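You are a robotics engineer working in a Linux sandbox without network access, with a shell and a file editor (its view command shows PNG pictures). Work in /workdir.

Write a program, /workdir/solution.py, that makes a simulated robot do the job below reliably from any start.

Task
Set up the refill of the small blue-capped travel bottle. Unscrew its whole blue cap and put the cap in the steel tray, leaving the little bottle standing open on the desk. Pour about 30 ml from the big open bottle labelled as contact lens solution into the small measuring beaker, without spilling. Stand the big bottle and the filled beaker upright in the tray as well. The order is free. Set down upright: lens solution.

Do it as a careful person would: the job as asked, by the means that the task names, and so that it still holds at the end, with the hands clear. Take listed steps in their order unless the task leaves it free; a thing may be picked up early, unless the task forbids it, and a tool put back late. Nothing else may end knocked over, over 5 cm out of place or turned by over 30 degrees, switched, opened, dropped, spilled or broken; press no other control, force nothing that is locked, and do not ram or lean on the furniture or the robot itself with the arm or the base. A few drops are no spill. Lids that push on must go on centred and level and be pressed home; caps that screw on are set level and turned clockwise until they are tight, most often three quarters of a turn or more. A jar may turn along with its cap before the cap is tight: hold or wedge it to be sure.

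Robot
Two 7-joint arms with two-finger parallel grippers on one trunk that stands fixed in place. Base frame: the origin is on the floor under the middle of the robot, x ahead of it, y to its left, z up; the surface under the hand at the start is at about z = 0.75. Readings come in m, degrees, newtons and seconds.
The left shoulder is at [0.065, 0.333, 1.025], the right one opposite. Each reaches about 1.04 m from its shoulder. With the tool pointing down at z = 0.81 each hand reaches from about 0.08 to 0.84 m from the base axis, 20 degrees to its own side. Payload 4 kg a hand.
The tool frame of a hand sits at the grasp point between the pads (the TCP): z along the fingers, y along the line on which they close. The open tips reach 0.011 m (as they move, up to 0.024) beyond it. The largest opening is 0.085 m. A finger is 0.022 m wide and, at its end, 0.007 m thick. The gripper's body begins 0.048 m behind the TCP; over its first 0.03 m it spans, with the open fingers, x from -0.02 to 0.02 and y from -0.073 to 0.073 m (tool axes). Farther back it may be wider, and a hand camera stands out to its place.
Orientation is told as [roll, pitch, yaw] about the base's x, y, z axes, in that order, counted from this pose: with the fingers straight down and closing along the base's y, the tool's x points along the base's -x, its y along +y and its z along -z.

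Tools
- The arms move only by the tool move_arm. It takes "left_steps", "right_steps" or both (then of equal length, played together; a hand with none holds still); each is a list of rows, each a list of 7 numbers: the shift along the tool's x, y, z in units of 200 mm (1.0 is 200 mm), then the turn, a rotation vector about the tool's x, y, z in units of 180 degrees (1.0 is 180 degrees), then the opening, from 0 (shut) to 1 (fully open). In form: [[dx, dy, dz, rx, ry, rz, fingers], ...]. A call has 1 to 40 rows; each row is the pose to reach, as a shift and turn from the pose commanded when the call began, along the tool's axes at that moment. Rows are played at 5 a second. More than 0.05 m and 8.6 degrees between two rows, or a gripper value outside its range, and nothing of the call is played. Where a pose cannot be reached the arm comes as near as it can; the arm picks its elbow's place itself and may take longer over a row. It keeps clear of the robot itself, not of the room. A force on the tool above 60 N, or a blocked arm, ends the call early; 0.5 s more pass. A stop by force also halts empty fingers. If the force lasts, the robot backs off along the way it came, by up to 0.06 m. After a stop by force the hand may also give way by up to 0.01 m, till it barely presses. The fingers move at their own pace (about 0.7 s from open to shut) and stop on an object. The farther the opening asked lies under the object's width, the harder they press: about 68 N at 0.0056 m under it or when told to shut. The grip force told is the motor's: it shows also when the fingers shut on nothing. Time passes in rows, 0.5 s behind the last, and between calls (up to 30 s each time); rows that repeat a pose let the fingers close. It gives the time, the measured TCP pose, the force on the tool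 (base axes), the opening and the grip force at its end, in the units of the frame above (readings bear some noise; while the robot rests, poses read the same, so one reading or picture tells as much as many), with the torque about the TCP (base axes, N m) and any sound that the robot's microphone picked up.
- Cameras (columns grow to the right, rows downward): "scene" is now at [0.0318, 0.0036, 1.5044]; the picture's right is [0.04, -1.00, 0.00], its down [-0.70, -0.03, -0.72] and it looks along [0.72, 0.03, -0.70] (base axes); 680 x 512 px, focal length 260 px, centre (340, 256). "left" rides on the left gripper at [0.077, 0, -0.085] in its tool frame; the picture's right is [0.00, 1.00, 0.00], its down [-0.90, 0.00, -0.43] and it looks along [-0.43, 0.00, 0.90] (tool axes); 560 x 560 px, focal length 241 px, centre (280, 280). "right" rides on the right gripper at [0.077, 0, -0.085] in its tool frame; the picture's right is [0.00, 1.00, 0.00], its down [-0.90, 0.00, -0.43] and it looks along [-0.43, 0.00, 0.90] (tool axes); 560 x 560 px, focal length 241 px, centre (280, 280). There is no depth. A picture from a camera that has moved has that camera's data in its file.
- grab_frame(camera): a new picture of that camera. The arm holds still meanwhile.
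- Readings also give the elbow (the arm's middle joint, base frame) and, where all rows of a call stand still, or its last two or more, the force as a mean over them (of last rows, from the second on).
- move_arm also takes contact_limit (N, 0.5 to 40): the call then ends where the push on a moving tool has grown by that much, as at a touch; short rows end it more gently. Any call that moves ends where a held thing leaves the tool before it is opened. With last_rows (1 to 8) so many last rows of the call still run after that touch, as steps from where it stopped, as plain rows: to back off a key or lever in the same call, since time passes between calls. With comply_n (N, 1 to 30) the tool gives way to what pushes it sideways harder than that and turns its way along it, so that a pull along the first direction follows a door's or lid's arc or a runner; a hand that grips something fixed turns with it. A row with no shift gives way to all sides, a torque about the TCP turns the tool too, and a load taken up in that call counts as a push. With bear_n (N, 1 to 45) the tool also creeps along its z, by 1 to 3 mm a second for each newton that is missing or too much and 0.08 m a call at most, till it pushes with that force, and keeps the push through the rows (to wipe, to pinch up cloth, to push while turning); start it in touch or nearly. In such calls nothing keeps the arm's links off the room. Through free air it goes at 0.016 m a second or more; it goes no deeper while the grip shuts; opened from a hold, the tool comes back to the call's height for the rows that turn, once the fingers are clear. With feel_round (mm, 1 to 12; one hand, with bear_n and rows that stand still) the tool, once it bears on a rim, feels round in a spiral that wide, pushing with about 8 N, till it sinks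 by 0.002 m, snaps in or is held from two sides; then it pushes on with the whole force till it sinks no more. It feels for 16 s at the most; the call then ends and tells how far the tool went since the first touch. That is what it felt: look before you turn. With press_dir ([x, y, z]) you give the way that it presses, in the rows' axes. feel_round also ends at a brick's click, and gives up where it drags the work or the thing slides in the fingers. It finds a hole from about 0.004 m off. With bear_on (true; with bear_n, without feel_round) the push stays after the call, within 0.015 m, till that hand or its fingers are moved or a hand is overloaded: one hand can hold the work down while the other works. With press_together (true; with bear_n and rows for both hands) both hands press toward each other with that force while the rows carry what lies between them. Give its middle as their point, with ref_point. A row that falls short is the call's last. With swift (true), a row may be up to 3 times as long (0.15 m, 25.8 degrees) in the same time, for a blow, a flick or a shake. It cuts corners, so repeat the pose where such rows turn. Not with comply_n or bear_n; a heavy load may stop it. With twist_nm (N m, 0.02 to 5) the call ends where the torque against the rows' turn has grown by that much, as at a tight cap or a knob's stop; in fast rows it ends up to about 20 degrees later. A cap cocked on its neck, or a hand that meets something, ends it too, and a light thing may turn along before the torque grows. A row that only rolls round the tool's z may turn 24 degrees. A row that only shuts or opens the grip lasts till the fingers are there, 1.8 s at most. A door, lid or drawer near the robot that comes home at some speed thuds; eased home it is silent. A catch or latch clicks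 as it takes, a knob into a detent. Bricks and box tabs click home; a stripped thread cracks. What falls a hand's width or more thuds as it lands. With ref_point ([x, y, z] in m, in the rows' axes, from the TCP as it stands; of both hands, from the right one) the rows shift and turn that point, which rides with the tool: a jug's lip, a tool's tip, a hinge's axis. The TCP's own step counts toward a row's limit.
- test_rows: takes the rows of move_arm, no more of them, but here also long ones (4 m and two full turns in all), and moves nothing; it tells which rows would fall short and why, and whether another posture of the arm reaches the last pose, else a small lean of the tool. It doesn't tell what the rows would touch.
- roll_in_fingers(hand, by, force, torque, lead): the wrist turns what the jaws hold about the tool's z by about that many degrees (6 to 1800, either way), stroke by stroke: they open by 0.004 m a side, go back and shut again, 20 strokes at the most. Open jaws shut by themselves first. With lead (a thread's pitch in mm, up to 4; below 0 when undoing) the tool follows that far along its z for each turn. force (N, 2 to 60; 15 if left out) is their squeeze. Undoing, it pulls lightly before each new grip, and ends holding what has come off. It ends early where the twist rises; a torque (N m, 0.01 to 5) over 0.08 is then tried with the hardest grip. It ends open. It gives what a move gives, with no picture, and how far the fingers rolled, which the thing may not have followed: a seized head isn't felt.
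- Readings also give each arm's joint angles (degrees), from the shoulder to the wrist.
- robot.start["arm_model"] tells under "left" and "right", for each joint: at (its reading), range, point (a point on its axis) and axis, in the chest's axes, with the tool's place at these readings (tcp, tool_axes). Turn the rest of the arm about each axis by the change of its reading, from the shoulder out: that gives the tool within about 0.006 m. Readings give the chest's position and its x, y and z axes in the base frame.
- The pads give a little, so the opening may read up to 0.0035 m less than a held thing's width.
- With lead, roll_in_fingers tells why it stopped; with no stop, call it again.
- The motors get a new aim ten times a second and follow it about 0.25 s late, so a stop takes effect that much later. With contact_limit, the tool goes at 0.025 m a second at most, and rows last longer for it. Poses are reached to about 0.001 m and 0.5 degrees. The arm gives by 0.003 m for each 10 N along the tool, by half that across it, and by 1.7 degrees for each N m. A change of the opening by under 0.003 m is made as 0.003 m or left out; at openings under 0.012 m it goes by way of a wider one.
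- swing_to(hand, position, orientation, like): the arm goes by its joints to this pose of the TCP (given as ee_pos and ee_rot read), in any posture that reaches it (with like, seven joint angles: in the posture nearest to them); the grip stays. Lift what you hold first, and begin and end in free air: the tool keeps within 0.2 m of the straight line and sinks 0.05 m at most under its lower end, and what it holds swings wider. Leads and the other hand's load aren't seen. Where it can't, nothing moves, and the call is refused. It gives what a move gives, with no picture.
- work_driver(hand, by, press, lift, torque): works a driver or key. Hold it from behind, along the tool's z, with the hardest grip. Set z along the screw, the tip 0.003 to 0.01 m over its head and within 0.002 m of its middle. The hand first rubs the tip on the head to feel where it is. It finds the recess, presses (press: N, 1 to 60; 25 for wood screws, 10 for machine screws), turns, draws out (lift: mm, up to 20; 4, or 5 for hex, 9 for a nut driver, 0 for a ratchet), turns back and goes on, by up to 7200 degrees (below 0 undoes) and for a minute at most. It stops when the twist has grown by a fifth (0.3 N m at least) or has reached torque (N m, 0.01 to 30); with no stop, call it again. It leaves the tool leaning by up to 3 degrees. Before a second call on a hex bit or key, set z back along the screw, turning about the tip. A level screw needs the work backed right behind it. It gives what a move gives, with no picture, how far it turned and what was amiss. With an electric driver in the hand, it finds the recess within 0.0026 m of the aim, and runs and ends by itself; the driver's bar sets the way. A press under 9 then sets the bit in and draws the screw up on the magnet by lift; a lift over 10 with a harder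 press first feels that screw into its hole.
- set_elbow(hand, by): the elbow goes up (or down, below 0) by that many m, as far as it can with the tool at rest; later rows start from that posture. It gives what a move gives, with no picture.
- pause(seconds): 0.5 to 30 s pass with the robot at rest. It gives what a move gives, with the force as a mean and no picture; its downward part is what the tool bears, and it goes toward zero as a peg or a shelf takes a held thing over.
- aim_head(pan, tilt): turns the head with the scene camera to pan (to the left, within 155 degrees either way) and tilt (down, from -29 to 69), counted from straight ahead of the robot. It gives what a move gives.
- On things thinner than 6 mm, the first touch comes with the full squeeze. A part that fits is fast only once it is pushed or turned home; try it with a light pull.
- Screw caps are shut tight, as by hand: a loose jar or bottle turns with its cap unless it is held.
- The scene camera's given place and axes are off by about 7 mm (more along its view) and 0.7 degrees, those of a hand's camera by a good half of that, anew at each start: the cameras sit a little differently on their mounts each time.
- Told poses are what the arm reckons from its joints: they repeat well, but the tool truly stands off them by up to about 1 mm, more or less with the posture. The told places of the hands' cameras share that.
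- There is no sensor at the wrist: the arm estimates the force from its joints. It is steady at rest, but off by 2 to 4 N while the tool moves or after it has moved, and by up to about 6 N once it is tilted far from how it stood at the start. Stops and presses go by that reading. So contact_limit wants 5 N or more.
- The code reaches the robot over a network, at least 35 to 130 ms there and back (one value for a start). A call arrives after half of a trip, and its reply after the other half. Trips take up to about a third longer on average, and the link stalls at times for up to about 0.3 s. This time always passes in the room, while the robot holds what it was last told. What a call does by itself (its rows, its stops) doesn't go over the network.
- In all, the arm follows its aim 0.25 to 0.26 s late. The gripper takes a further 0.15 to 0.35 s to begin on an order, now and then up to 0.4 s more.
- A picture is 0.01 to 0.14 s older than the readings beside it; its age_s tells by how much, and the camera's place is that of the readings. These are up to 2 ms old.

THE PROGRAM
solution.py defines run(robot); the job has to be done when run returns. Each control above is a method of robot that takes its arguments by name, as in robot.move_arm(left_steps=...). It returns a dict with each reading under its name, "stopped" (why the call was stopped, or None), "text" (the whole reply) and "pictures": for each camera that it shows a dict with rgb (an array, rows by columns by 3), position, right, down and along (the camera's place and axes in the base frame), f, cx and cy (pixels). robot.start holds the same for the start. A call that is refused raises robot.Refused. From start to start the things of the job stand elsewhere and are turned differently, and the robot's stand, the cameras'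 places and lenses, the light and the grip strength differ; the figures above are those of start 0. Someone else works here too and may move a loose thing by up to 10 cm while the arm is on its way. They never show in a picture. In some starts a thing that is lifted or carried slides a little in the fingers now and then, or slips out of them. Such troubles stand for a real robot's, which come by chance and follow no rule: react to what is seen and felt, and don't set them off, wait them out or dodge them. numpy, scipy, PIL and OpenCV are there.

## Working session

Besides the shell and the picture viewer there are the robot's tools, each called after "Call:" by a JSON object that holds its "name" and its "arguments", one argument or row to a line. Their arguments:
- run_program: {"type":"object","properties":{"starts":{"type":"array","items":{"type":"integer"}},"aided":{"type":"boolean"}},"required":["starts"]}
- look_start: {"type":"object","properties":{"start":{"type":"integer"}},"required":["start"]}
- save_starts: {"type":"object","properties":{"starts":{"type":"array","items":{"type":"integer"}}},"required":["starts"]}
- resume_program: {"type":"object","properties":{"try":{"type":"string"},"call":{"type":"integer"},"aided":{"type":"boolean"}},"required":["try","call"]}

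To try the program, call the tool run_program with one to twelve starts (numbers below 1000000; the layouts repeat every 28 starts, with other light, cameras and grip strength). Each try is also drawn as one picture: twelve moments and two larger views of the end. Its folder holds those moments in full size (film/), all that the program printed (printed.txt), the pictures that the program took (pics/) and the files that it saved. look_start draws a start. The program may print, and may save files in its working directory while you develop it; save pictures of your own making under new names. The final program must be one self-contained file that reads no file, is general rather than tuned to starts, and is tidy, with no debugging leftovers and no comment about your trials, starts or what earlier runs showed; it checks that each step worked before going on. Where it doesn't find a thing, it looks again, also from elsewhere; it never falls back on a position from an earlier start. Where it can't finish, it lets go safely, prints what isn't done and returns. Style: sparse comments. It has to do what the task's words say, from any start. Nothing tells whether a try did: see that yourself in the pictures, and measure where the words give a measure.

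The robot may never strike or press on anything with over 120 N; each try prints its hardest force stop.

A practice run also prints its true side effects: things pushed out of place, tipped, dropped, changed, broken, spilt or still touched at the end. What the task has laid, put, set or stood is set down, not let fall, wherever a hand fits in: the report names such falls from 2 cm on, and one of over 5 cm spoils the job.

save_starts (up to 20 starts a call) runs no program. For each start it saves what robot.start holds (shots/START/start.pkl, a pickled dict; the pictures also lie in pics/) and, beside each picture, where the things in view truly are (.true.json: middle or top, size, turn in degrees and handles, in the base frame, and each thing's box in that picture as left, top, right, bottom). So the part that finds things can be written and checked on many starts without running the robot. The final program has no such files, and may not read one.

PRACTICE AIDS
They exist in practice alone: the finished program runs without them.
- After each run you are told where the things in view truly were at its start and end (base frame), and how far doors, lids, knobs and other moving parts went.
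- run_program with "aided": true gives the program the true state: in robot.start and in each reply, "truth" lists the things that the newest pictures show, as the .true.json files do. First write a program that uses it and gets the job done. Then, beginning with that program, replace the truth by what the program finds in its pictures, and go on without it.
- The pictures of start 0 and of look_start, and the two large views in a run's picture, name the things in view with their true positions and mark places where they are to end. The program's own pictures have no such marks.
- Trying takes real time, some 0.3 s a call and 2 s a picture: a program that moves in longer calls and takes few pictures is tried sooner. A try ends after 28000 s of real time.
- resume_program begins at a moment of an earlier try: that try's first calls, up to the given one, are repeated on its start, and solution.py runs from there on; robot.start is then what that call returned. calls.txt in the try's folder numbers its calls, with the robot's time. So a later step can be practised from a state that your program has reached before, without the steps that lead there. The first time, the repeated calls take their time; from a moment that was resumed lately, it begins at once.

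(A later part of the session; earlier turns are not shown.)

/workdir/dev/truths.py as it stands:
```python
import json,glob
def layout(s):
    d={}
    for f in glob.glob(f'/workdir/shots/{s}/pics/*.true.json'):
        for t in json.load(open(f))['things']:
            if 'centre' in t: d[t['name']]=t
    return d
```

```bash
cd /workdir; ls; ls src dev runs; wc -l src/*; cat src/a_core.py
```

```text
dev
mont.py
pics
runs
shots
solution.py
src
start0
tab.py
v
dev:
base0.py
e1.py
e2.py
e3.py
e4.py
e5.py
explore1.py
k1.py
kin.py
mock.py
room.py
truths.py
viz.py

runs:
003_start0
004_start1
005_start1
006_start1
007_start1

src:
a_core.py
d_job.py
  386 src/a_core.py
  178 src/d_job.py
  564 total
"""Sets up the refill of the travel bottle: cap off, 30 ml into the beaker, all into the tray."""
import itertools
import warnings

import cv2
import numpy as np
from scipy import ndimage, optimize
from scipy.spatial.transform import Rotation

DESK = 0.75
TRAY_FLOOR = DESK + 0.003
FULL_GAP = 0.085
TRAVEL_HEIGHT = 1.06
UP = np.array([0.0, 0.0, 1.0])
TOOL_DOWN = np.diag([-1.0, 1.0, -1.0])
HAND_CAMERA = np.array([0.077, 0.0, -0.085])

# Hulls as upright cylinders: (shift along the thing's long side, radius, top).
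HULLS = {
    "bottle": [(-0.02, 0.025, 0.172), (0.02, 0.025, 0.172), (0.0, 0.02, 0.184), (0.0, 0.014, 0.212)],
    "beaker": [(0.0, 0.025, 0.062)],
    "travel": [(0.0, 0.014, 0.09)],
    "cap": [(0.0, 0.014, 0.026)],
}


class Trouble(Exception):
    """A step did not work."""


def vec(*values):
    return np.array(values, float)


def heading(az):
    return vec(np.cos(np.radians(az)), np.sin(np.radians(az)), 0.0)


def bearing(v):
    return float(np.degrees(np.arctan2(v[1], v[0])))


def wrap(angle, period=360.0):
    return (angle + period / 2) % period - period / 2


def turn(axis, degrees):
    return Rotation.from_rotvec(np.asarray(axis, float) * np.radians(degrees)).as_matrix()


def aim(az, dip):
    """Tool axes for fingers that point along az and dip under the level, with the camera on top."""
    c, s, h = np.cos(np.radians(dip)), np.sin(np.radians(dip)), heading(az)
    return np.column_stack([h * s + UP * c, vec(h[1], -h[0], 0.0), h * c - UP * s])


def backed(pose, back=0.0, up=0.0):
    return pose[0] - pose[1][:, 2] * back + UP * up, pose[1]


def raised(pose, height=TRAVEL_HEIGHT):
    return backed(pose, up=max(0.0, height - pose[0][2]))


class Thing:
    """An upright thing: the middle of its foot and the bearing of its long side."""

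    def __init__(self, kind, foot, yaw=0.0):
        self.kind, self.foot, self.yaw = kind, np.array(foot, float), float(yaw)

    def cylinders(self):
        return [(*(self.foot + heading(self.yaw) * shift)[:2], radius, self.foot[2] + top)
                for shift, radius, top in HULLS[self.kind]]

    def balls(self):
        out = []
        for shift, radius, top in HULLS[self.kind]:
            low = radius if shift or len(HULLS[self.kind]) == 1 else top - radius
            for z in np.linspace(low, top - radius, 1 + int(np.ceil(abs(top - radius - low) / 0.035))):
                out.append((*(self.foot + heading(self.yaw) * shift + UP * z), radius))
        return np.array(out)


def hand_balls(gap):
    """Balls (x, y, z, radius) round fingers, gripper, cameras and wrist, in the tool frame."""
    half = gap / 2
    paired = [(0.005, half + 0.004, 0.01, 0.007), (-0.005, half + 0.004, 0.01, 0.007),
              (0, half + 0.006, -0.01, 0.012), (0, half + 0.011, -0.035, 0.016),
              (0, 0.04 + 0.24 * gap, -0.05, 0.013), (0, 0.046 + 0.1 * gap, -0.078, 0.017),
              (0, 0.02, -0.078, 0.024), (0.058, 0.022, -0.16, 0.028)]
    middle = [(0.082, 0, -0.097, 0.022), (0, 0, -0.115, 0.04), (0, 0, -0.16, 0.047),
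              (0, 0, -0.21, 0.048), (0, 0, -0.26, 0.05), (0, 0, -0.31, 0.075)]
    return np.array(paired + [(x, -y, z, r) for x, y, z, r in paired] + middle)


def placed(balls, p, R):
    """Balls given in the tool frame, for a batch of tool poses."""
    centres = p[:, None] + balls[..., :3] @ R.transpose(0, 2, 1)
    return np.concatenate([centres, np.broadcast_to(balls[..., 3:], centres.shape[:2] + (1,))], 2)


def in_tool(balls, pose):
    return np.column_stack([(balls[:, :3] - pose[0]) @ pose[1], balls[:, 3]])


class Chain:
    """Kinematics of one arm, for batches of joint angles in degrees."""

    def __init__(self, model, chest):
        self.at = np.array(model["at"])
        self.low, self.high = np.array(model["range"]).T
        self.point = np.array(model["point"]) + chest
        self.axis = np.array(model["axis"]) / np.linalg.norm(model["axis"], axis=1)[:, None]
        self.tcp = np.array(model["tcp"]) + chest
        self.tool = Rotation.from_matrix(np.array(model["tool_axes"]).T).as_matrix()
        self.cross = np.cross(np.eye(3), self.axis[:, None])
        tcp, self.upright, points, axes = (v[0] for v in self.forward(np.zeros((1, 7))))
        self.signs = np.sign(axes.sum(1))
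        self.shoulder = points[1]
        self.upper, self.fore, self.wrist = np.diff([points[1, 2], points[3, 2], points[5, 2], tcp[2]])

    def forward(self, Q):
        a = np.radians(Q - self.at)[..., None, None]
        turns = np.eye(3) + np.sin(a) * self.cross + (1 - np.cos(a)) * (self.cross @ self.cross)
        R, t, points, axes = np.tile(np.eye(3), (len(Q), 1, 1)), np.zeros((len(Q), 3)), [], []
        for i in range(7):
            points.append(R @ self.point[i] + t)
            axes.append(R @ self.axis[i])
            R = R @ turns[:, i]
            t = points[-1] - R @ self.point[i]
        return R @ self.tcp + t, R @ self.tool, np.stack(points, 1), np.stack(axes, 1)

    def follow(self, Q, p, R, rounds=2):
        """The least joint motion to a nearby pose, as the arm makes it; also the error left."""
        for k in range(rounds + 1):
            now, axes_now, points, axes = self.forward(Q)
            E = R @ axes_now.transpose(0, 2, 1)
            miss = np.concatenate([p - now, (E[:, [2, 0, 1], [1, 2, 0]] - E[:, [1, 2, 0], [2, 0, 1]]) / 2], 1)
            if k == rounds:
                return Q, np.linalg.norm(miss * [1, 1, 1, 0.2, 0.2, 0.2], axis=1)
            J = np.concatenate([np.cross(axes, now[:, None] - points), axes], 2)
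            Q = Q + np.degrees(J @ np.linalg.solve(J.transpose(0, 2, 1) @ J + 1e-4 * np.eye(6), miss[..., None]))[..., 0]

    def postures(self, p, R):
        """Joint angles that reach each pose, for a fan of elbow places, and the poses' numbers."""
        swivels = np.radians(np.arange(-80, 81, 20))
        index, swivel = np.repeat(np.arange(len(p)), len(swivels)), np.tile(swivels, len(p))[:, None]
        p, R = p[index], R[index]
        reach = p - R[:, :, 2] * self.wrist - self.shoulder
        far = np.linalg.norm(reach, axis=1, keepdims=True)
        line = reach / far
        side = np.cross(UP, line)
        side /= np.linalg.norm(side, axis=1, keepdims=True)
        out = np.cross(line, side) * np.cos(swivel) + side * np.sin(swivel)
        cos = np.clip((self.upper ** 2 + far ** 2 - self.fore ** 2) / (2 * self.upper * far), -0.999, 0.999)
        upper = line * cos + out * np.sqrt(1 - cos ** 2)
        fold = line * np.sqrt(1 - cos ** 2) - out * cos
        bend = np.arccos(np.clip((far ** 2 - self.upper ** 2 - self.fore ** 2) / (2 * self.upper * self.fore), -1, 1))
        first = Rotation.from_matrix(np.stack([fold, np.cross(upper, fold), upper], 2))
        rest = (first * Rotation.from_rotvec(bend * [0, 1, 0])).inv() * Rotation.from_matrix(R @ self.upright.T)
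        with warnings.catch_warnings():
            warnings.simplefilter("ignore")
            Q = np.column_stack([first.as_euler("ZYZ", True), np.degrees(bend), rest.as_euler("ZYZ", True)])
        for joints in (slice(0, 3), slice(4, 7)):
            other = Q.copy()
            other[:, joints] = Q[:, joints] * [1, -1, 1] + [180, 0, 180]
            Q, index, p, R = (np.concatenate(v) for v in ((Q, other), (index, index), (p, p), (R, R)))
        Q = wrap(Q) * self.signs
        keep = (self.slack(Q) > 0) & (np.abs(Q[:, 0]) < 115) & (np.abs(Q[:, 2]) < 135)
        Q, miss = self.follow(Q[keep], p[keep], R[keep], 4)
        good = (miss < 0.001) & (self.slack(Q) > 3)
        return Q[good], index[keep][good]

    def slack(self, Q):
        return np.minimum(np.minimum(Q - self.low, self.high - Q).min(1), Q[:, 3] - 10)

    def balls(self, Q, gap):
        p, R, points, _ = self.forward(Q)
        links = [(3, 5, 0.7, 0.052), (3, 5, 0.35, 0.055), (3, 5, 0.0, 0.085), (1, 3, 0.7, 0.06), (1, 3, 0.4, 0.06)]
        arm = [np.column_stack([points[:, a] + (points[:, b] - points[:, a]) * t, np.full(len(Q), r)])
               for a, b, t, r in links]
        return np.concatenate([placed(hand_balls(gap), p, R), np.stack(arm, 1)], 1)


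class Room:
    """What an arm has to keep clear of: the walls, upright cylinders and the balls of the other arm."""

    def __init__(self, limits, cylinders, other):
        self.limits, self.cylinders, self.other = limits, cylinders, other

    def clearance(self, balls, desk=True):
        x, y, z, r = np.moveaxis(balls.astype(np.float32), -1, 0)
        right, back = self.limits
        room = np.minimum(y - right, back - x)
        room = np.minimum(room, np.maximum(x - 0.16, z - 0.92))
        room = np.minimum(room, np.hypot(x, y) - 0.15)
        if desk:
            room = np.minimum(room, z - DESK + 0.015)
        for cx, cy, radius, top in self.cylinders:
            near = z - r < top + 0.05
            aside, above = np.hypot(x[near] - cx, y[near] - cy) - radius, z[near] - top
            away = np.where((aside > 0) & (above > 0), np.hypot(aside, above), np.maximum(aside, above))
            room[near] = np.minimum(room[near], away)
        box = [(v.min() - 0.15, v.max() + 0.15) for v in (x, y, z)]
        for *centre, radius in self.other:
            if all(low < c < high for c, (low, high) in zip(centre, box)):
                away = np.sqrt((x - centre[0]) ** 2 + (y - centre[1]) ** 2 + (z - centre[2]) ** 2)
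                room = np.minimum(room, away - radius - 0.005)
        return (room - r).min(-1)


class Route:
    """Poses that a hand passes in straight lines, what they cost, and notes for whoever walks them."""

    def __init__(self, poses, cost=0.0, load=None, **notes):
        self.poses, self.cost, self.load = poses, cost, load
        self.__dict__.update(notes)


def crowding(clearance):
    return 6.0 * np.clip(1 - clearance / 0.03, 0, None) ** 2


def straining(slack):
    return 2.0 * np.clip(1 - slack / 20.0, 0, None) ** 2


class Hand:
    """One arm: its readings, its moves and the choice among routes."""

    def __init__(self, robot, readings, name):
        self.robot, self.readings, self.name = robot, readings, name
        self.chain = Chain(readings["arm_model"][name], np.array(readings["chest position"]))
        self.opening = min(self.gap, FULL_GAP)
        self.held = None

    @property
    def gap(self):
        return self.readings[self.name + "_finger_gap"]

    @property
    def joints(self):
        return np.array(self.readings[self.name + "_joint angles"])

    @property
    def pose(self):
        axes = Rotation.from_euler("xyz", self.readings[self.name + "_ee_rot"], degrees=True).as_matrix()
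        return np.array(self.readings[self.name + "_ee_pos"]), axes @ TOOL_DOWN

    def balls(self):
        balls = self.chain.balls(self.joints[None], self.gap)[0]
        if self.held is None:
            return balls
        p, R = self.pose
        return np.concatenate([balls, placed(self.held, p[None], R[None])[0]])

    def play(self, steps, **options):
        """Plays (shift, rotation vector) steps in the tool's axes; returns why it stopped early, or None."""
        rows = [[*map(float, shift / 0.2), *map(float, spin / np.pi), self.opening / FULL_GAP] for shift, spin in steps]
        self.readings.update(self.robot.move_arm(**{self.name + "_steps": rows}, **options))
        return self.readings["stopped"]

    def move(self, poses, stride=0.03, twist=6.0, hold=0, **options):
        """Goes through the poses in straight lines; returns why it stopped early, or None."""
        rows, (p, R) = [], self.pose
        for goal, axes in poses:
            spin = Rotation.from_matrix(R.T @ axes).as_rotvec()
            n = int(max(np.linalg.norm(goal - p) / stride, np.degrees(np.linalg.norm(spin)) / twist)) + 1
            rows += [(p + (goal - p) * k / n, R @ Rotation.from_rotvec(spin * k / n).as_matrix()) for k in range(1, n + 1)]
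            p, R = goal, axes
        rows += [rows[-1]] * hold
        p, R = self.pose
        while rows:
            steps = [(R.T @ (goal - p), Rotation.from_matrix(R.T @ axes).as_rotvec()) for goal, axes in rows[:40]]
            steps = list(itertools.takewhile(lambda step: np.linalg.norm(step[1]) < 2.8, steps))
            if self.play(steps, **options):
                return self.readings["stopped"]
            (p, R), rows = rows[len(steps) - 1], rows[len(steps):]
        return None

    def go(self, poses, **options):
        """Like move, but a stop or a missed goal is a trouble."""
        stopped = self.move(poses, **options)
        if not stopped and self.misses(poses[-1]) > 0.0015:
            stopped = self.move(poses[-1:], hold=1)
        if stopped or self.misses(poses[-1]) > 0.008:
            raise Trouble(f"the {self.name} hand did not get there ({stopped or 'out of reach'})")

    def misses(self, pose):
        p, R = self.pose
        return max(np.linalg.norm(p - pose[0]), 0.1 * Rotation.from_matrix(R.T @ pose[1]).magnitude())

    def fingers(self, opening):
        self.opening = min(max(opening, 0.0), FULL_GAP)
        self.play([(np.zeros(3), np.zeros(3))] * 3)

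    def swing(self, goal):
        """Goes along the straight line in joint space, in parts short enough to stay on it."""
        start = self.joints
        parts = int(np.ceil((np.abs(goal - start) * [1, 1, 1, 1, 0.8, 0.8, 0.4]).max() / 50 + 1e-6))
        for k in range(1, parts + 1):
            joints = start + (goal - start) * k / parts
            p, R, _, _ = self.chain.forward(joints[None])
            with warnings.catch_warnings():
                warnings.simplefilter("ignore")
                angles = Rotation.from_matrix(R[0] @ TOOL_DOWN).as_euler("xyz", degrees=True)
            try:
                self.readings.update(self.robot.swing_to(hand=self.name, position=p[0].tolist(),
                                                         orientation=angles.tolist(), like=joints.tolist()))
            except self.robot.Refused as refusal:
                if k == parts:
                    raise Trouble(f"the {self.name} arm could not swing: {refusal}")
                continue
            if self.readings["stopped"]:
                raise Trouble(f"the {self.name} arm was stopped: {self.readings['stopped']}")

    def swing_clearance(self, start, goals, room):
        steps = np.linspace(0.08, 1, 13)
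        return np.min([room.clearance(self.chain.balls(start + (goals - start) * t, FULL_GAP)) for t in steps], 0)

    def rank(self, routes, legs, start=None):
        """The routes that can be walked, the best first, each with the joint angles along it.

        legs gives (room, finger gap, loaded) for the way to each pose. Without start, the posture at the
        first pose is chosen too.
        """
        p = np.array([[pose[0] for pose in route.poses] for route in routes])
        R = np.array([[pose[1] for pose in route.poses] for route in routes])
        loads = np.array([route.load for route in routes]) if routes[0].load is not None else None
        if start is None:
            Q, which = self.chain.postures(p[:, 0], R[:, 0])
        else:
            Q, which = np.tile(start, (len(routes), 1)), np.arange(len(routes))
        trail = Q[:, None]
        clear, slack, effort = np.full(len(Q), 1.0), np.full(len(Q), 90.0), np.zeros(len(Q))
        for leg, (room, gap, loaded) in enumerate(legs):
            before = max(leg - 1, 0)
            spins = Rotation.from_matrix(R[:, before].transpose(0, 2, 1) @ R[:, leg]).as_rotvec()
            shifts = p[:, leg] - p[:, before]
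            n = int(max(np.linalg.norm(shifts, axis=1).max() / 0.04, np.linalg.norm(spins, axis=1).max() / 0.2)) + 1
            for t in np.arange(1, n + 1) / n:
                if not len(Q):
                    return []
                at = (p[:, before] + shifts * t)[which]
                axes = (R[:, before] @ Rotation.from_rotvec(spins * t).as_matrix())[which]
                new, miss = self.chain.follow(Q, at, axes)
                jump = np.abs(new - Q).max(1)
                clear = np.minimum(clear, room.clearance(self.chain.balls(new, gap)))
                if loaded:
                    clear = np.minimum(clear, room.clearance(placed(loads[which], at, axes), desk=False))
                slack = np.minimum(slack, self.chain.slack(new))
                effort += jump / 400 + np.clip(jump - 15, 0, None) / 10
                alive = (miss < 0.003) & (clear > 0.002) & (slack > 3) & (jump < 35)
                Q, which, trail, clear, slack, effort = (v[alive] for v in (new, which, trail, clear, slack, effort))
            trail = np.concatenate([trail, Q[:, None]], 1)
        cost = np.array([route.cost for route in routes])[which] + crowding(clear) + straining(slack) + effort
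        if start is None:
            cost += np.abs(trail[:, 0] - self.joints).max(1) / 400
        return [Route(**{**routes[which[k]].__dict__, "cost": cost[k], "joints": trail[k, 1:], "clear": clear[k],
                         "hand": self}) for k in np.argsort(cost)[:300]]

    def choose(self, routes, legs, swing_room=None):
        """The cheapest route, or None. With swing_room the arm may first swing to any posture."""
        bound = np.zeros(len(routes))
        for leg, (room, gap, _) in enumerate(legs):
            poses = np.array([np.append(route.poses[leg][0], route.poses[leg][1]) for route in routes])
            _, first, inverse = np.unique(poses.round(4), axis=0, return_index=True, return_inverse=True)
            Q, which = self.chain.postures(poses[first, :3], poses[first, 3:].reshape(-1, 3, 3))
            least = np.full(len(first), np.inf)
            if len(Q):
                clear = room.clearance(self.chain.balls(Q, gap))
                np.minimum.at(least, which, np.where(clear > 0, crowding(clear) + straining(self.chain.slack(Q)), np.inf))
            bound = np.maximum(bound, least[inverse.ravel()])
        bound += [route.cost for route in routes]
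        order, best = [k for k in np.argsort(bound, kind="stable") if np.isfinite(bound[k])], None
        for at in range(0, min(len(order), 1500), 50):
            if best and best.cost < bound[order[at]] + 1.5 + at / 150:
                break
            ranked = self.rank([routes[k] for k in order[at:at + 50]], legs, None if swing_room else self.joints)
            if ranked and swing_room:
                clear = self.swing_clearance(self.joints, np.array([route.joints[0] for route in ranked]), swing_room)
                for route, room_left in zip(ranked, clear):
                    route.cost += crowding(room_left - 0.01)
                ranked = [route for route, room_left in zip(ranked, clear) if room_left > 0.01]
            best = min(ranked + [best] * bool(best), key=lambda route: route.cost, default=None)
        return best
```

```bash
cd /workdir; cat src/d_job.py; cat dev/mock.py
```

```text
# How each thing is gripped: height of the grip, how far short of its axis, opening on the way in, width.
GRIPS = {
    "neck": (0.206, 0.0, 0.06, 0.027),
    "body": (0.105, 0.005, FULL_GAP, 0.043),
    "beaker": (0.049, 0.002, 0.076, 0.049),
    "travel": (0.036, 0.008, 0.06, 0.028),
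}
CAP_GRIP = 0.087
MOUTH, MOUTH_RADIUS = 0.212, 0.011


def grip_pose(grip, foot, az, dip):
    height, short = GRIPS[grip][:2]
    return foot + UP * height - heading(az) * short, aim(az, dip)


def carried(pose, foot, goal, spin):
    """The tool pose after the thing that it holds has gone from foot to goal and turned by spin."""
    return goal + spin @ (pose[0] - foot), spin @ pose[1]


class Job:
    def __init__(self, robot):
        self.robot, self.readings = robot, dict(robot.start)
        self.left, self.right = (Hand(robot, self.readings, name) for name in ("left", "right"))
        self.scene = Scene(robot, self.readings)
        self.things = self.scene.things

    def other(self, hand):
        return self.right if hand is self.left else self.left

    def room(self, hand, without=(), other=None):
        cylinders = [c for kind, thing in self.things.items() if kind not in without for c in thing.cylinders()]
        return Room(self.scene.limits, cylinders + self.scene.clutter, self.other(hand).balls() if other is None else other)

    def tray_spot(self, ahead, left):
        middle, yaw = self.scene.tray
        return vec(*middle, TRAY_FLOOR) + heading(yaw - 90) * ahead + heading(yaw) * left

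    def in_tray(self, kind, margin=0.0):
        middle, yaw = self.scene.tray
        return kind in self.things and all(
            abs((vec(x, y) - middle) @ heading(yaw + angle)[:2]) + radius + margin < half
            for x, y, radius, _ in self.things[kind].cylinders() for angle, half in ((0, 0.125), (90, 0.075)))

    def park(self, hand, room=None):
        side = 1 if hand is self.left else -1
        routes = [Route([(vec(0.47, 0.33 * side, z), aim(-25 * side, dip))], cost=abs(dip - 40) / 10 + abs(z - 1.16) * 10)
                  for z in (1.16, 1.24) for dip in (40, 55, 75)]
        room = room or self.room(hand)
        route = hand.choose(routes, [(room, FULL_GAP, False)], room)
        if not route:
            raise Trouble(f"no free way to rest the {hand.name} arm")
        hand.swing(route.joints[0])

    def approach(self, grip, kind, az, dip):
        grasp = grip_pose(grip, self.things[kind].foot, az, dip)
        return [raised(backed(grasp, 0.12)), backed(grasp, 0.12), backed(grasp, 0.06), grasp]

    def approach_legs(self, hand, grip, kind):
        opening = GRIPS[grip][2]
        return [(self.room(hand), opening, False)] * 2 + [(self.room(hand, [kind]), opening, False)] * 2

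    def transfer(self, hand, grip, kind, options):
        """The best way to put a thing elsewhere, of options (az, dip, goal, turn, cost)."""
        thing, routes = self.things[kind], []
        for az, dip, goal, spin, cost in options:
            inward = self.approach(grip, kind, az, dip)
            grasp = inward[-1]
            down = carried(grasp, thing.foot, goal, turn(UP, spin))
            load = in_tool(thing.balls(), grasp)
            for lift in (0.042, 0.08, 0.11):
                poses = inward + [backed(grasp, up=lift), backed(down, up=lift - goal[2] + thing.foot[2]), down,
                                  backed(down, 0.07), raised(backed(down, 0.07))]
                routes.append(Route(poses, cost + (lift - 0.042) * 30, load, grip=grip, kind=kind, az=az, dip=dip,
                                    goal=goal, spin=spin))
        opening, width = GRIPS[grip][2:]
        room = self.room(hand, [kind])
        legs = self.approach_legs(hand, grip, kind) + [(room, width, True)] * 3 + [(room, opening, False)] * 2
        return hand.choose(routes, legs, self.room(hand))

    def bottle_is_staged(self):
        return self.in_tray("bottle") and abs(wrap(self.things["bottle"].yaw - 90, 180)) < 20

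    def plan_bottle(self):
        """By the neck into the tray, with its narrow side to the left hand if that can be done in one go."""
        bottle, plans = self.things["bottle"], []
        for hand in (self.right, self.left):
            radial, options = bearing(bottle.foot - hand.chain.shoulder), []
            for az in radial + np.arange(-60, 61, 15):
                for dip in (15, 28, 42, 58, 75, 90):
                    cost = abs(az - radial) / 80 + (90 - dip) / 120
                    goal = self.tray_spot(0, -0.062)
                    for off, half in itertools.product((0, -12, 12), (-180, 0, 180)):
                        spin = wrap(self.scene.tray[1] + off - bottle.yaw, 180) + half
                        if abs(spin) < 150:
                            options.append((az, dip, goal, spin, cost + abs(off) / 20 + abs(spin) / 150))
                    if not self.in_tray("bottle"):
                        for left, spin in itertools.product((-0.062, 0.0, 0.062), range(-90, 91, 30)):
                            options.append((az, dip, self.tray_spot(0, left), spin, cost + 3.5 + left * 8 + abs(spin) / 150))
            plans.append(self.transfer(hand, "neck", "bottle", options))
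        return min(filter(None, plans), key=lambda route: route.cost, default=None)

    def plan_beaker(self):
        beaker, plans = self.things["beaker"], []
        for hand in (self.left, self.right):
            radial = bearing(beaker.foot - hand.chain.shoulder)
            options = [(az, dip, self.tray_spot(-0.02, 0.075), spin, abs(az - radial) / 80 + abs(dip - 55) / 60 + abs(spin) / 150)
                       for az in radial + np.arange(-60, 61, 12) for dip in (22, 32, 43, 55, 70, 85)
                       for spin in range(-90, 91, 30)]
            plans.append(self.transfer(hand, "beaker", "beaker", options))
        return min(filter(None, plans), key=lambda route: route.cost, default=None)

    def plan_cap(self):
        """The left hand brings the travel bottle to where the right hand can turn its cap."""
        travel = self.things["travel"]
        spots = [(self.tray_spot(ahead, left), abs(ahead) * 5 + abs(left) * 3)
                 for ahead in (-0.042, 0.0, 0.042) for left in (-0.04, 0.0, 0.03, 0.06, 0.09)]
        stations = []
        for ahead, left, up, az, lean in itertools.product((0.0, 0.08, 0.16), (-0.04, 0.04, 0.1, 0.18), (0.042, 0.09),
                                                           (-80, -55, -30), (0, 20, 35)):
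            foot, spin = self.tray_spot(ahead, left) + UP * up, turn(heading(az + 90), lean)
            top = foot + spin @ UP * CAP_GRIP, spin @ aim(az, 90)
            poses = [raised(backed(top, 0.1)), backed(top, 0.1), top, (top[0], top[1] @ turn(UP, 40)),
                     (top[0], top[1] @ turn(UP, -40)), backed(top, 0.06)]
            stations.append(Route(poses, ahead * 5 + up * 10 + lean / 30, foot=foot, az=az, lean=lean, spin=spin))
        room = self.room(self.right, ["travel"], other=[])
        stations = self.right.rank(stations, [(room, 0.045, False)] * 6)
        best = {}
        for station in stations:
            best.setdefault((tuple(station.foot), station.az, station.lean), station)
        radial, routes = bearing(travel.foot - self.left.chain.shoulder), []
        for az, dip in itertools.product(radial + np.arange(-48, 49, 12), (20, 26, 33)):
            inward = self.approach("travel", "travel", az, dip)
            grasp = inward[-1]
            for station, lift in itertools.product(best.values(), (0.042, 0.08)):
                level = carried(grasp, travel.foot, station.foot, turn(UP, station.az - az))
                there = carried(grasp, travel.foot, station.foot, station.spin @ turn(UP, station.az - az))
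                poses = inward + [backed(grasp, up=lift), raised(level, grasp[0][2] + lift), there]
                routes.append(Route(poses, station.cost + abs(az - radial) / 80 + abs(dip - 24) / 8 + (lift - 0.042) * 30,
                                    in_tool(travel.balls(), grasp), grip="travel", kind="travel", az=az, dip=dip,
                                    station=station, spots=spots))
        legs = self.approach_legs(self.left, "travel", "travel") + [(self.room(self.left, ["travel"]), 0.028, True)] * 3
        return self.left.choose(routes, legs, self.room(self.left)) if routes else None

    def pouring_pose(self, grasp, toward, spin, tilt):
        """The tool pose that holds the bottle, turned by spin and tilted, with its lip just over the beaker."""
        bottle, beaker = self.things["bottle"], self.things["beaker"]
        axes = turn(heading(toward + 90), tilt) @ turn(UP, spin)
        lip = axes @ UP * MOUTH + turn(heading(toward + 90), tilt) @ heading(toward) * MOUTH_RADIUS
        lowest = 0.045 * np.sin(np.radians(tilt)) - DESK
        height = max(beaker.foot[2] + 0.062 + 0.016, lip[2] + lowest + 2 * DESK + 0.04)
        foot = vec(*beaker.foot[:2], height) - heading(toward) * 0.008 - lip
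        return carried(grasp, bottle.foot, foot, axes)

    def plan_pour(self):
        bottle, beaker, routes = self.things["bottle"], self.things["beaker"], []
        for az in (wrap(bottle.yaw + 90, 180) - 90, wrap(bottle.yaw + 90, 180) + 90):
            for dip in (8, 14):
                inward = self.approach("body", "bottle", az, dip)
                grasp = inward[-1]
                for toward, sideways in itertools.product(range(-180, 180, 15), (-60, -45, -30, 30, 45, 60)):
                    spin = wrap(toward + sideways - az)
                    if abs(spin) > 60:
                        continue
                    beside = beaker.foot - heading(toward) * 0.13
                    upright = carried(grasp, bottle.foot, beside, turn(UP, spin))
                    for lift in (0.04, 0.085):
                        poses = inward + [backed(grasp, up=lift), backed(upright, up=lift)]
                        poses += [self.pouring_pose(grasp, toward, spin, tilt) for tilt in (45, 65, 80, 92, 112)]
                        routes.append(Route(poses, abs(abs(sideways) - 45) / 30 + abs(spin) / 90 + abs(dip - 12) / 20 + (lift - 0.04) * 30,
                                            in_tool(bottle.balls(), grasp), grip="body", kind="bottle", az=az, dip=dip,
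                                            toward=toward, spin=spin, sideways=sideways))
        legs = self.approach_legs(self.left, "body", "bottle") + [(self.room(self.left, ["bottle"]), 0.043, True)] * 3
        legs += [(self.room(self.left, ["bottle", "beaker"]), 0.043, True)] * 4
        return self.left.choose(routes, legs, self.room(self.left))
import pickle,time,sys
exec(open('/workdir/src/a_core.py').read()); exec(open('/workdir/dev/truths.py').read())
np.set_printoptions(precision=3,suppress=True,linewidth=200)
class Scene:
    def __init__(s,robot,readings):
        d=robot.layout; s.things={}
        for k,n in (('bottle','lens solution bottle'),('beaker','measuring beaker'),('travel','blue-capped travel bottle')):
            s.things[k]=Thing(k,[*d[n]['centre'][:2],DESK],d[n]['yaw'])
        s.tray=(np.array(d['steel tray']['centre'][:2]),90.0); s.limits=(-0.55,s.tray[0][0]+0.53); s.clutter=[]
exec(open('/workdir/src/d_job.py').read())
class Robot:
    class Refused(Exception): pass
    def __init__(r,s):
        r.start=pickle.load(open(f'/workdir/shots/{s}/start.pkl','rb')); r.layout=layout(s)
        r.C={h:Chain(r.start['arm_model'][h],np.array(r.start['chest position'])) for h in('left','right')}
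        r.q={h:np.array(r.start[h+'_joint angles']) for h in r.C}; r.gap={h:0.085 for h in r.C}
    def rep(r):
        o={'stopped':None}
        for h in r.C:
            p,R,_,_=r.C[h].forward(r.q[h][None])
            with warnings.catch_warnings():
                warnings.simplefilter('ignore'); o[h+'_ee_rot']=Rotation.from_matrix(R[0]@TOOL_DOWN).as_euler('xyz',degrees=True)
            o[h+'_ee_pos']=p[0]; o[h+'_joint angles']=r.q[h]; o[h+'_finger_gap']=r.gap[h]
        return o
    def swing_to(r,hand,position,orientation,like): r.q[hand]=np.array(like); return r.rep()
    def move_arm(r,left_steps=None,right_steps=None,**kw):
        for h,rows in (('left',left_steps),('right',right_steps)):
            if rows is None: continue
            assert len(rows)<=40
            p,R,_,_=r.C[h].forward(r.q[h][None])
            for row in rows:
                row=np.array(row); Q,m=r.C[h].follow(r.q[h][None],p+R[0]@row[:3]*0.2,R@Rotation.from_rotvec(row[3:6]*np.pi).as_matrix(),4)
                r.q[h]=np.clip(Q[0],r.C[h].low,r.C[h].high); r.gap[h]=row[6]*0.085
        return r.rep()
def desc(r):
    if r is None: return 'NONE'
    s='%s c%.1f cl%.3f az%.0f dip%.0f lift%.2f'%(r.hand.name[0],r.cost,r.clear,r.az,r.dip,r.poses[4][0][2]-r.poses[3][0][2])
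    if hasattr(r,'station'): s+=' st%s az%d lean%d'%(r.station.foot,r.station.az,r.station.lean)
    elif hasattr(r,'toward'): s+=' toward%d side%d spin%.0f'%(r.toward,r.sideways,r.spin)
    else: s+=' spin%.0f goal%s'%(r.spin,r.goal[:2])
    return s
if __name__=='__main__':
  for s in map(int,sys.argv[1:]):
    j=Job(Robot(s)); t0=time.time()
    room=lambda h: Room((-0.55,1.0),[(1.4,0,1.0,0.965)],j.other(h).balls())
    for h in (j.left,j.right): j.park(h,room(h))
    print(s,'park',j.left.joints.round(),j.right.joints.round())
    for k in range(3):
        if j.bottle_is_staged(): break
        r=j.plan_bottle(); print('  bottle',desc(r),'%.0fs'%(time.time()-t0))
        if not r: break
        j.things['bottle']=Thing('bottle',r.goal,j.things['bottle'].yaw+r.spin)
    r=j.plan_beaker(); print('  beaker',desc(r),'%.0fs'%(time.time()-t0))
    j.things['beaker']=Thing('beaker',j.tray_spot(-0.02,0.075))
    r=j.plan_cap(); print('  cap   ',desc(r),'%.0fs'%(time.time()-t0))
    r=j.plan_pour(); print('  pour  ',desc(r),'%.0fs'%(time.time()-t0),flush=True)
```

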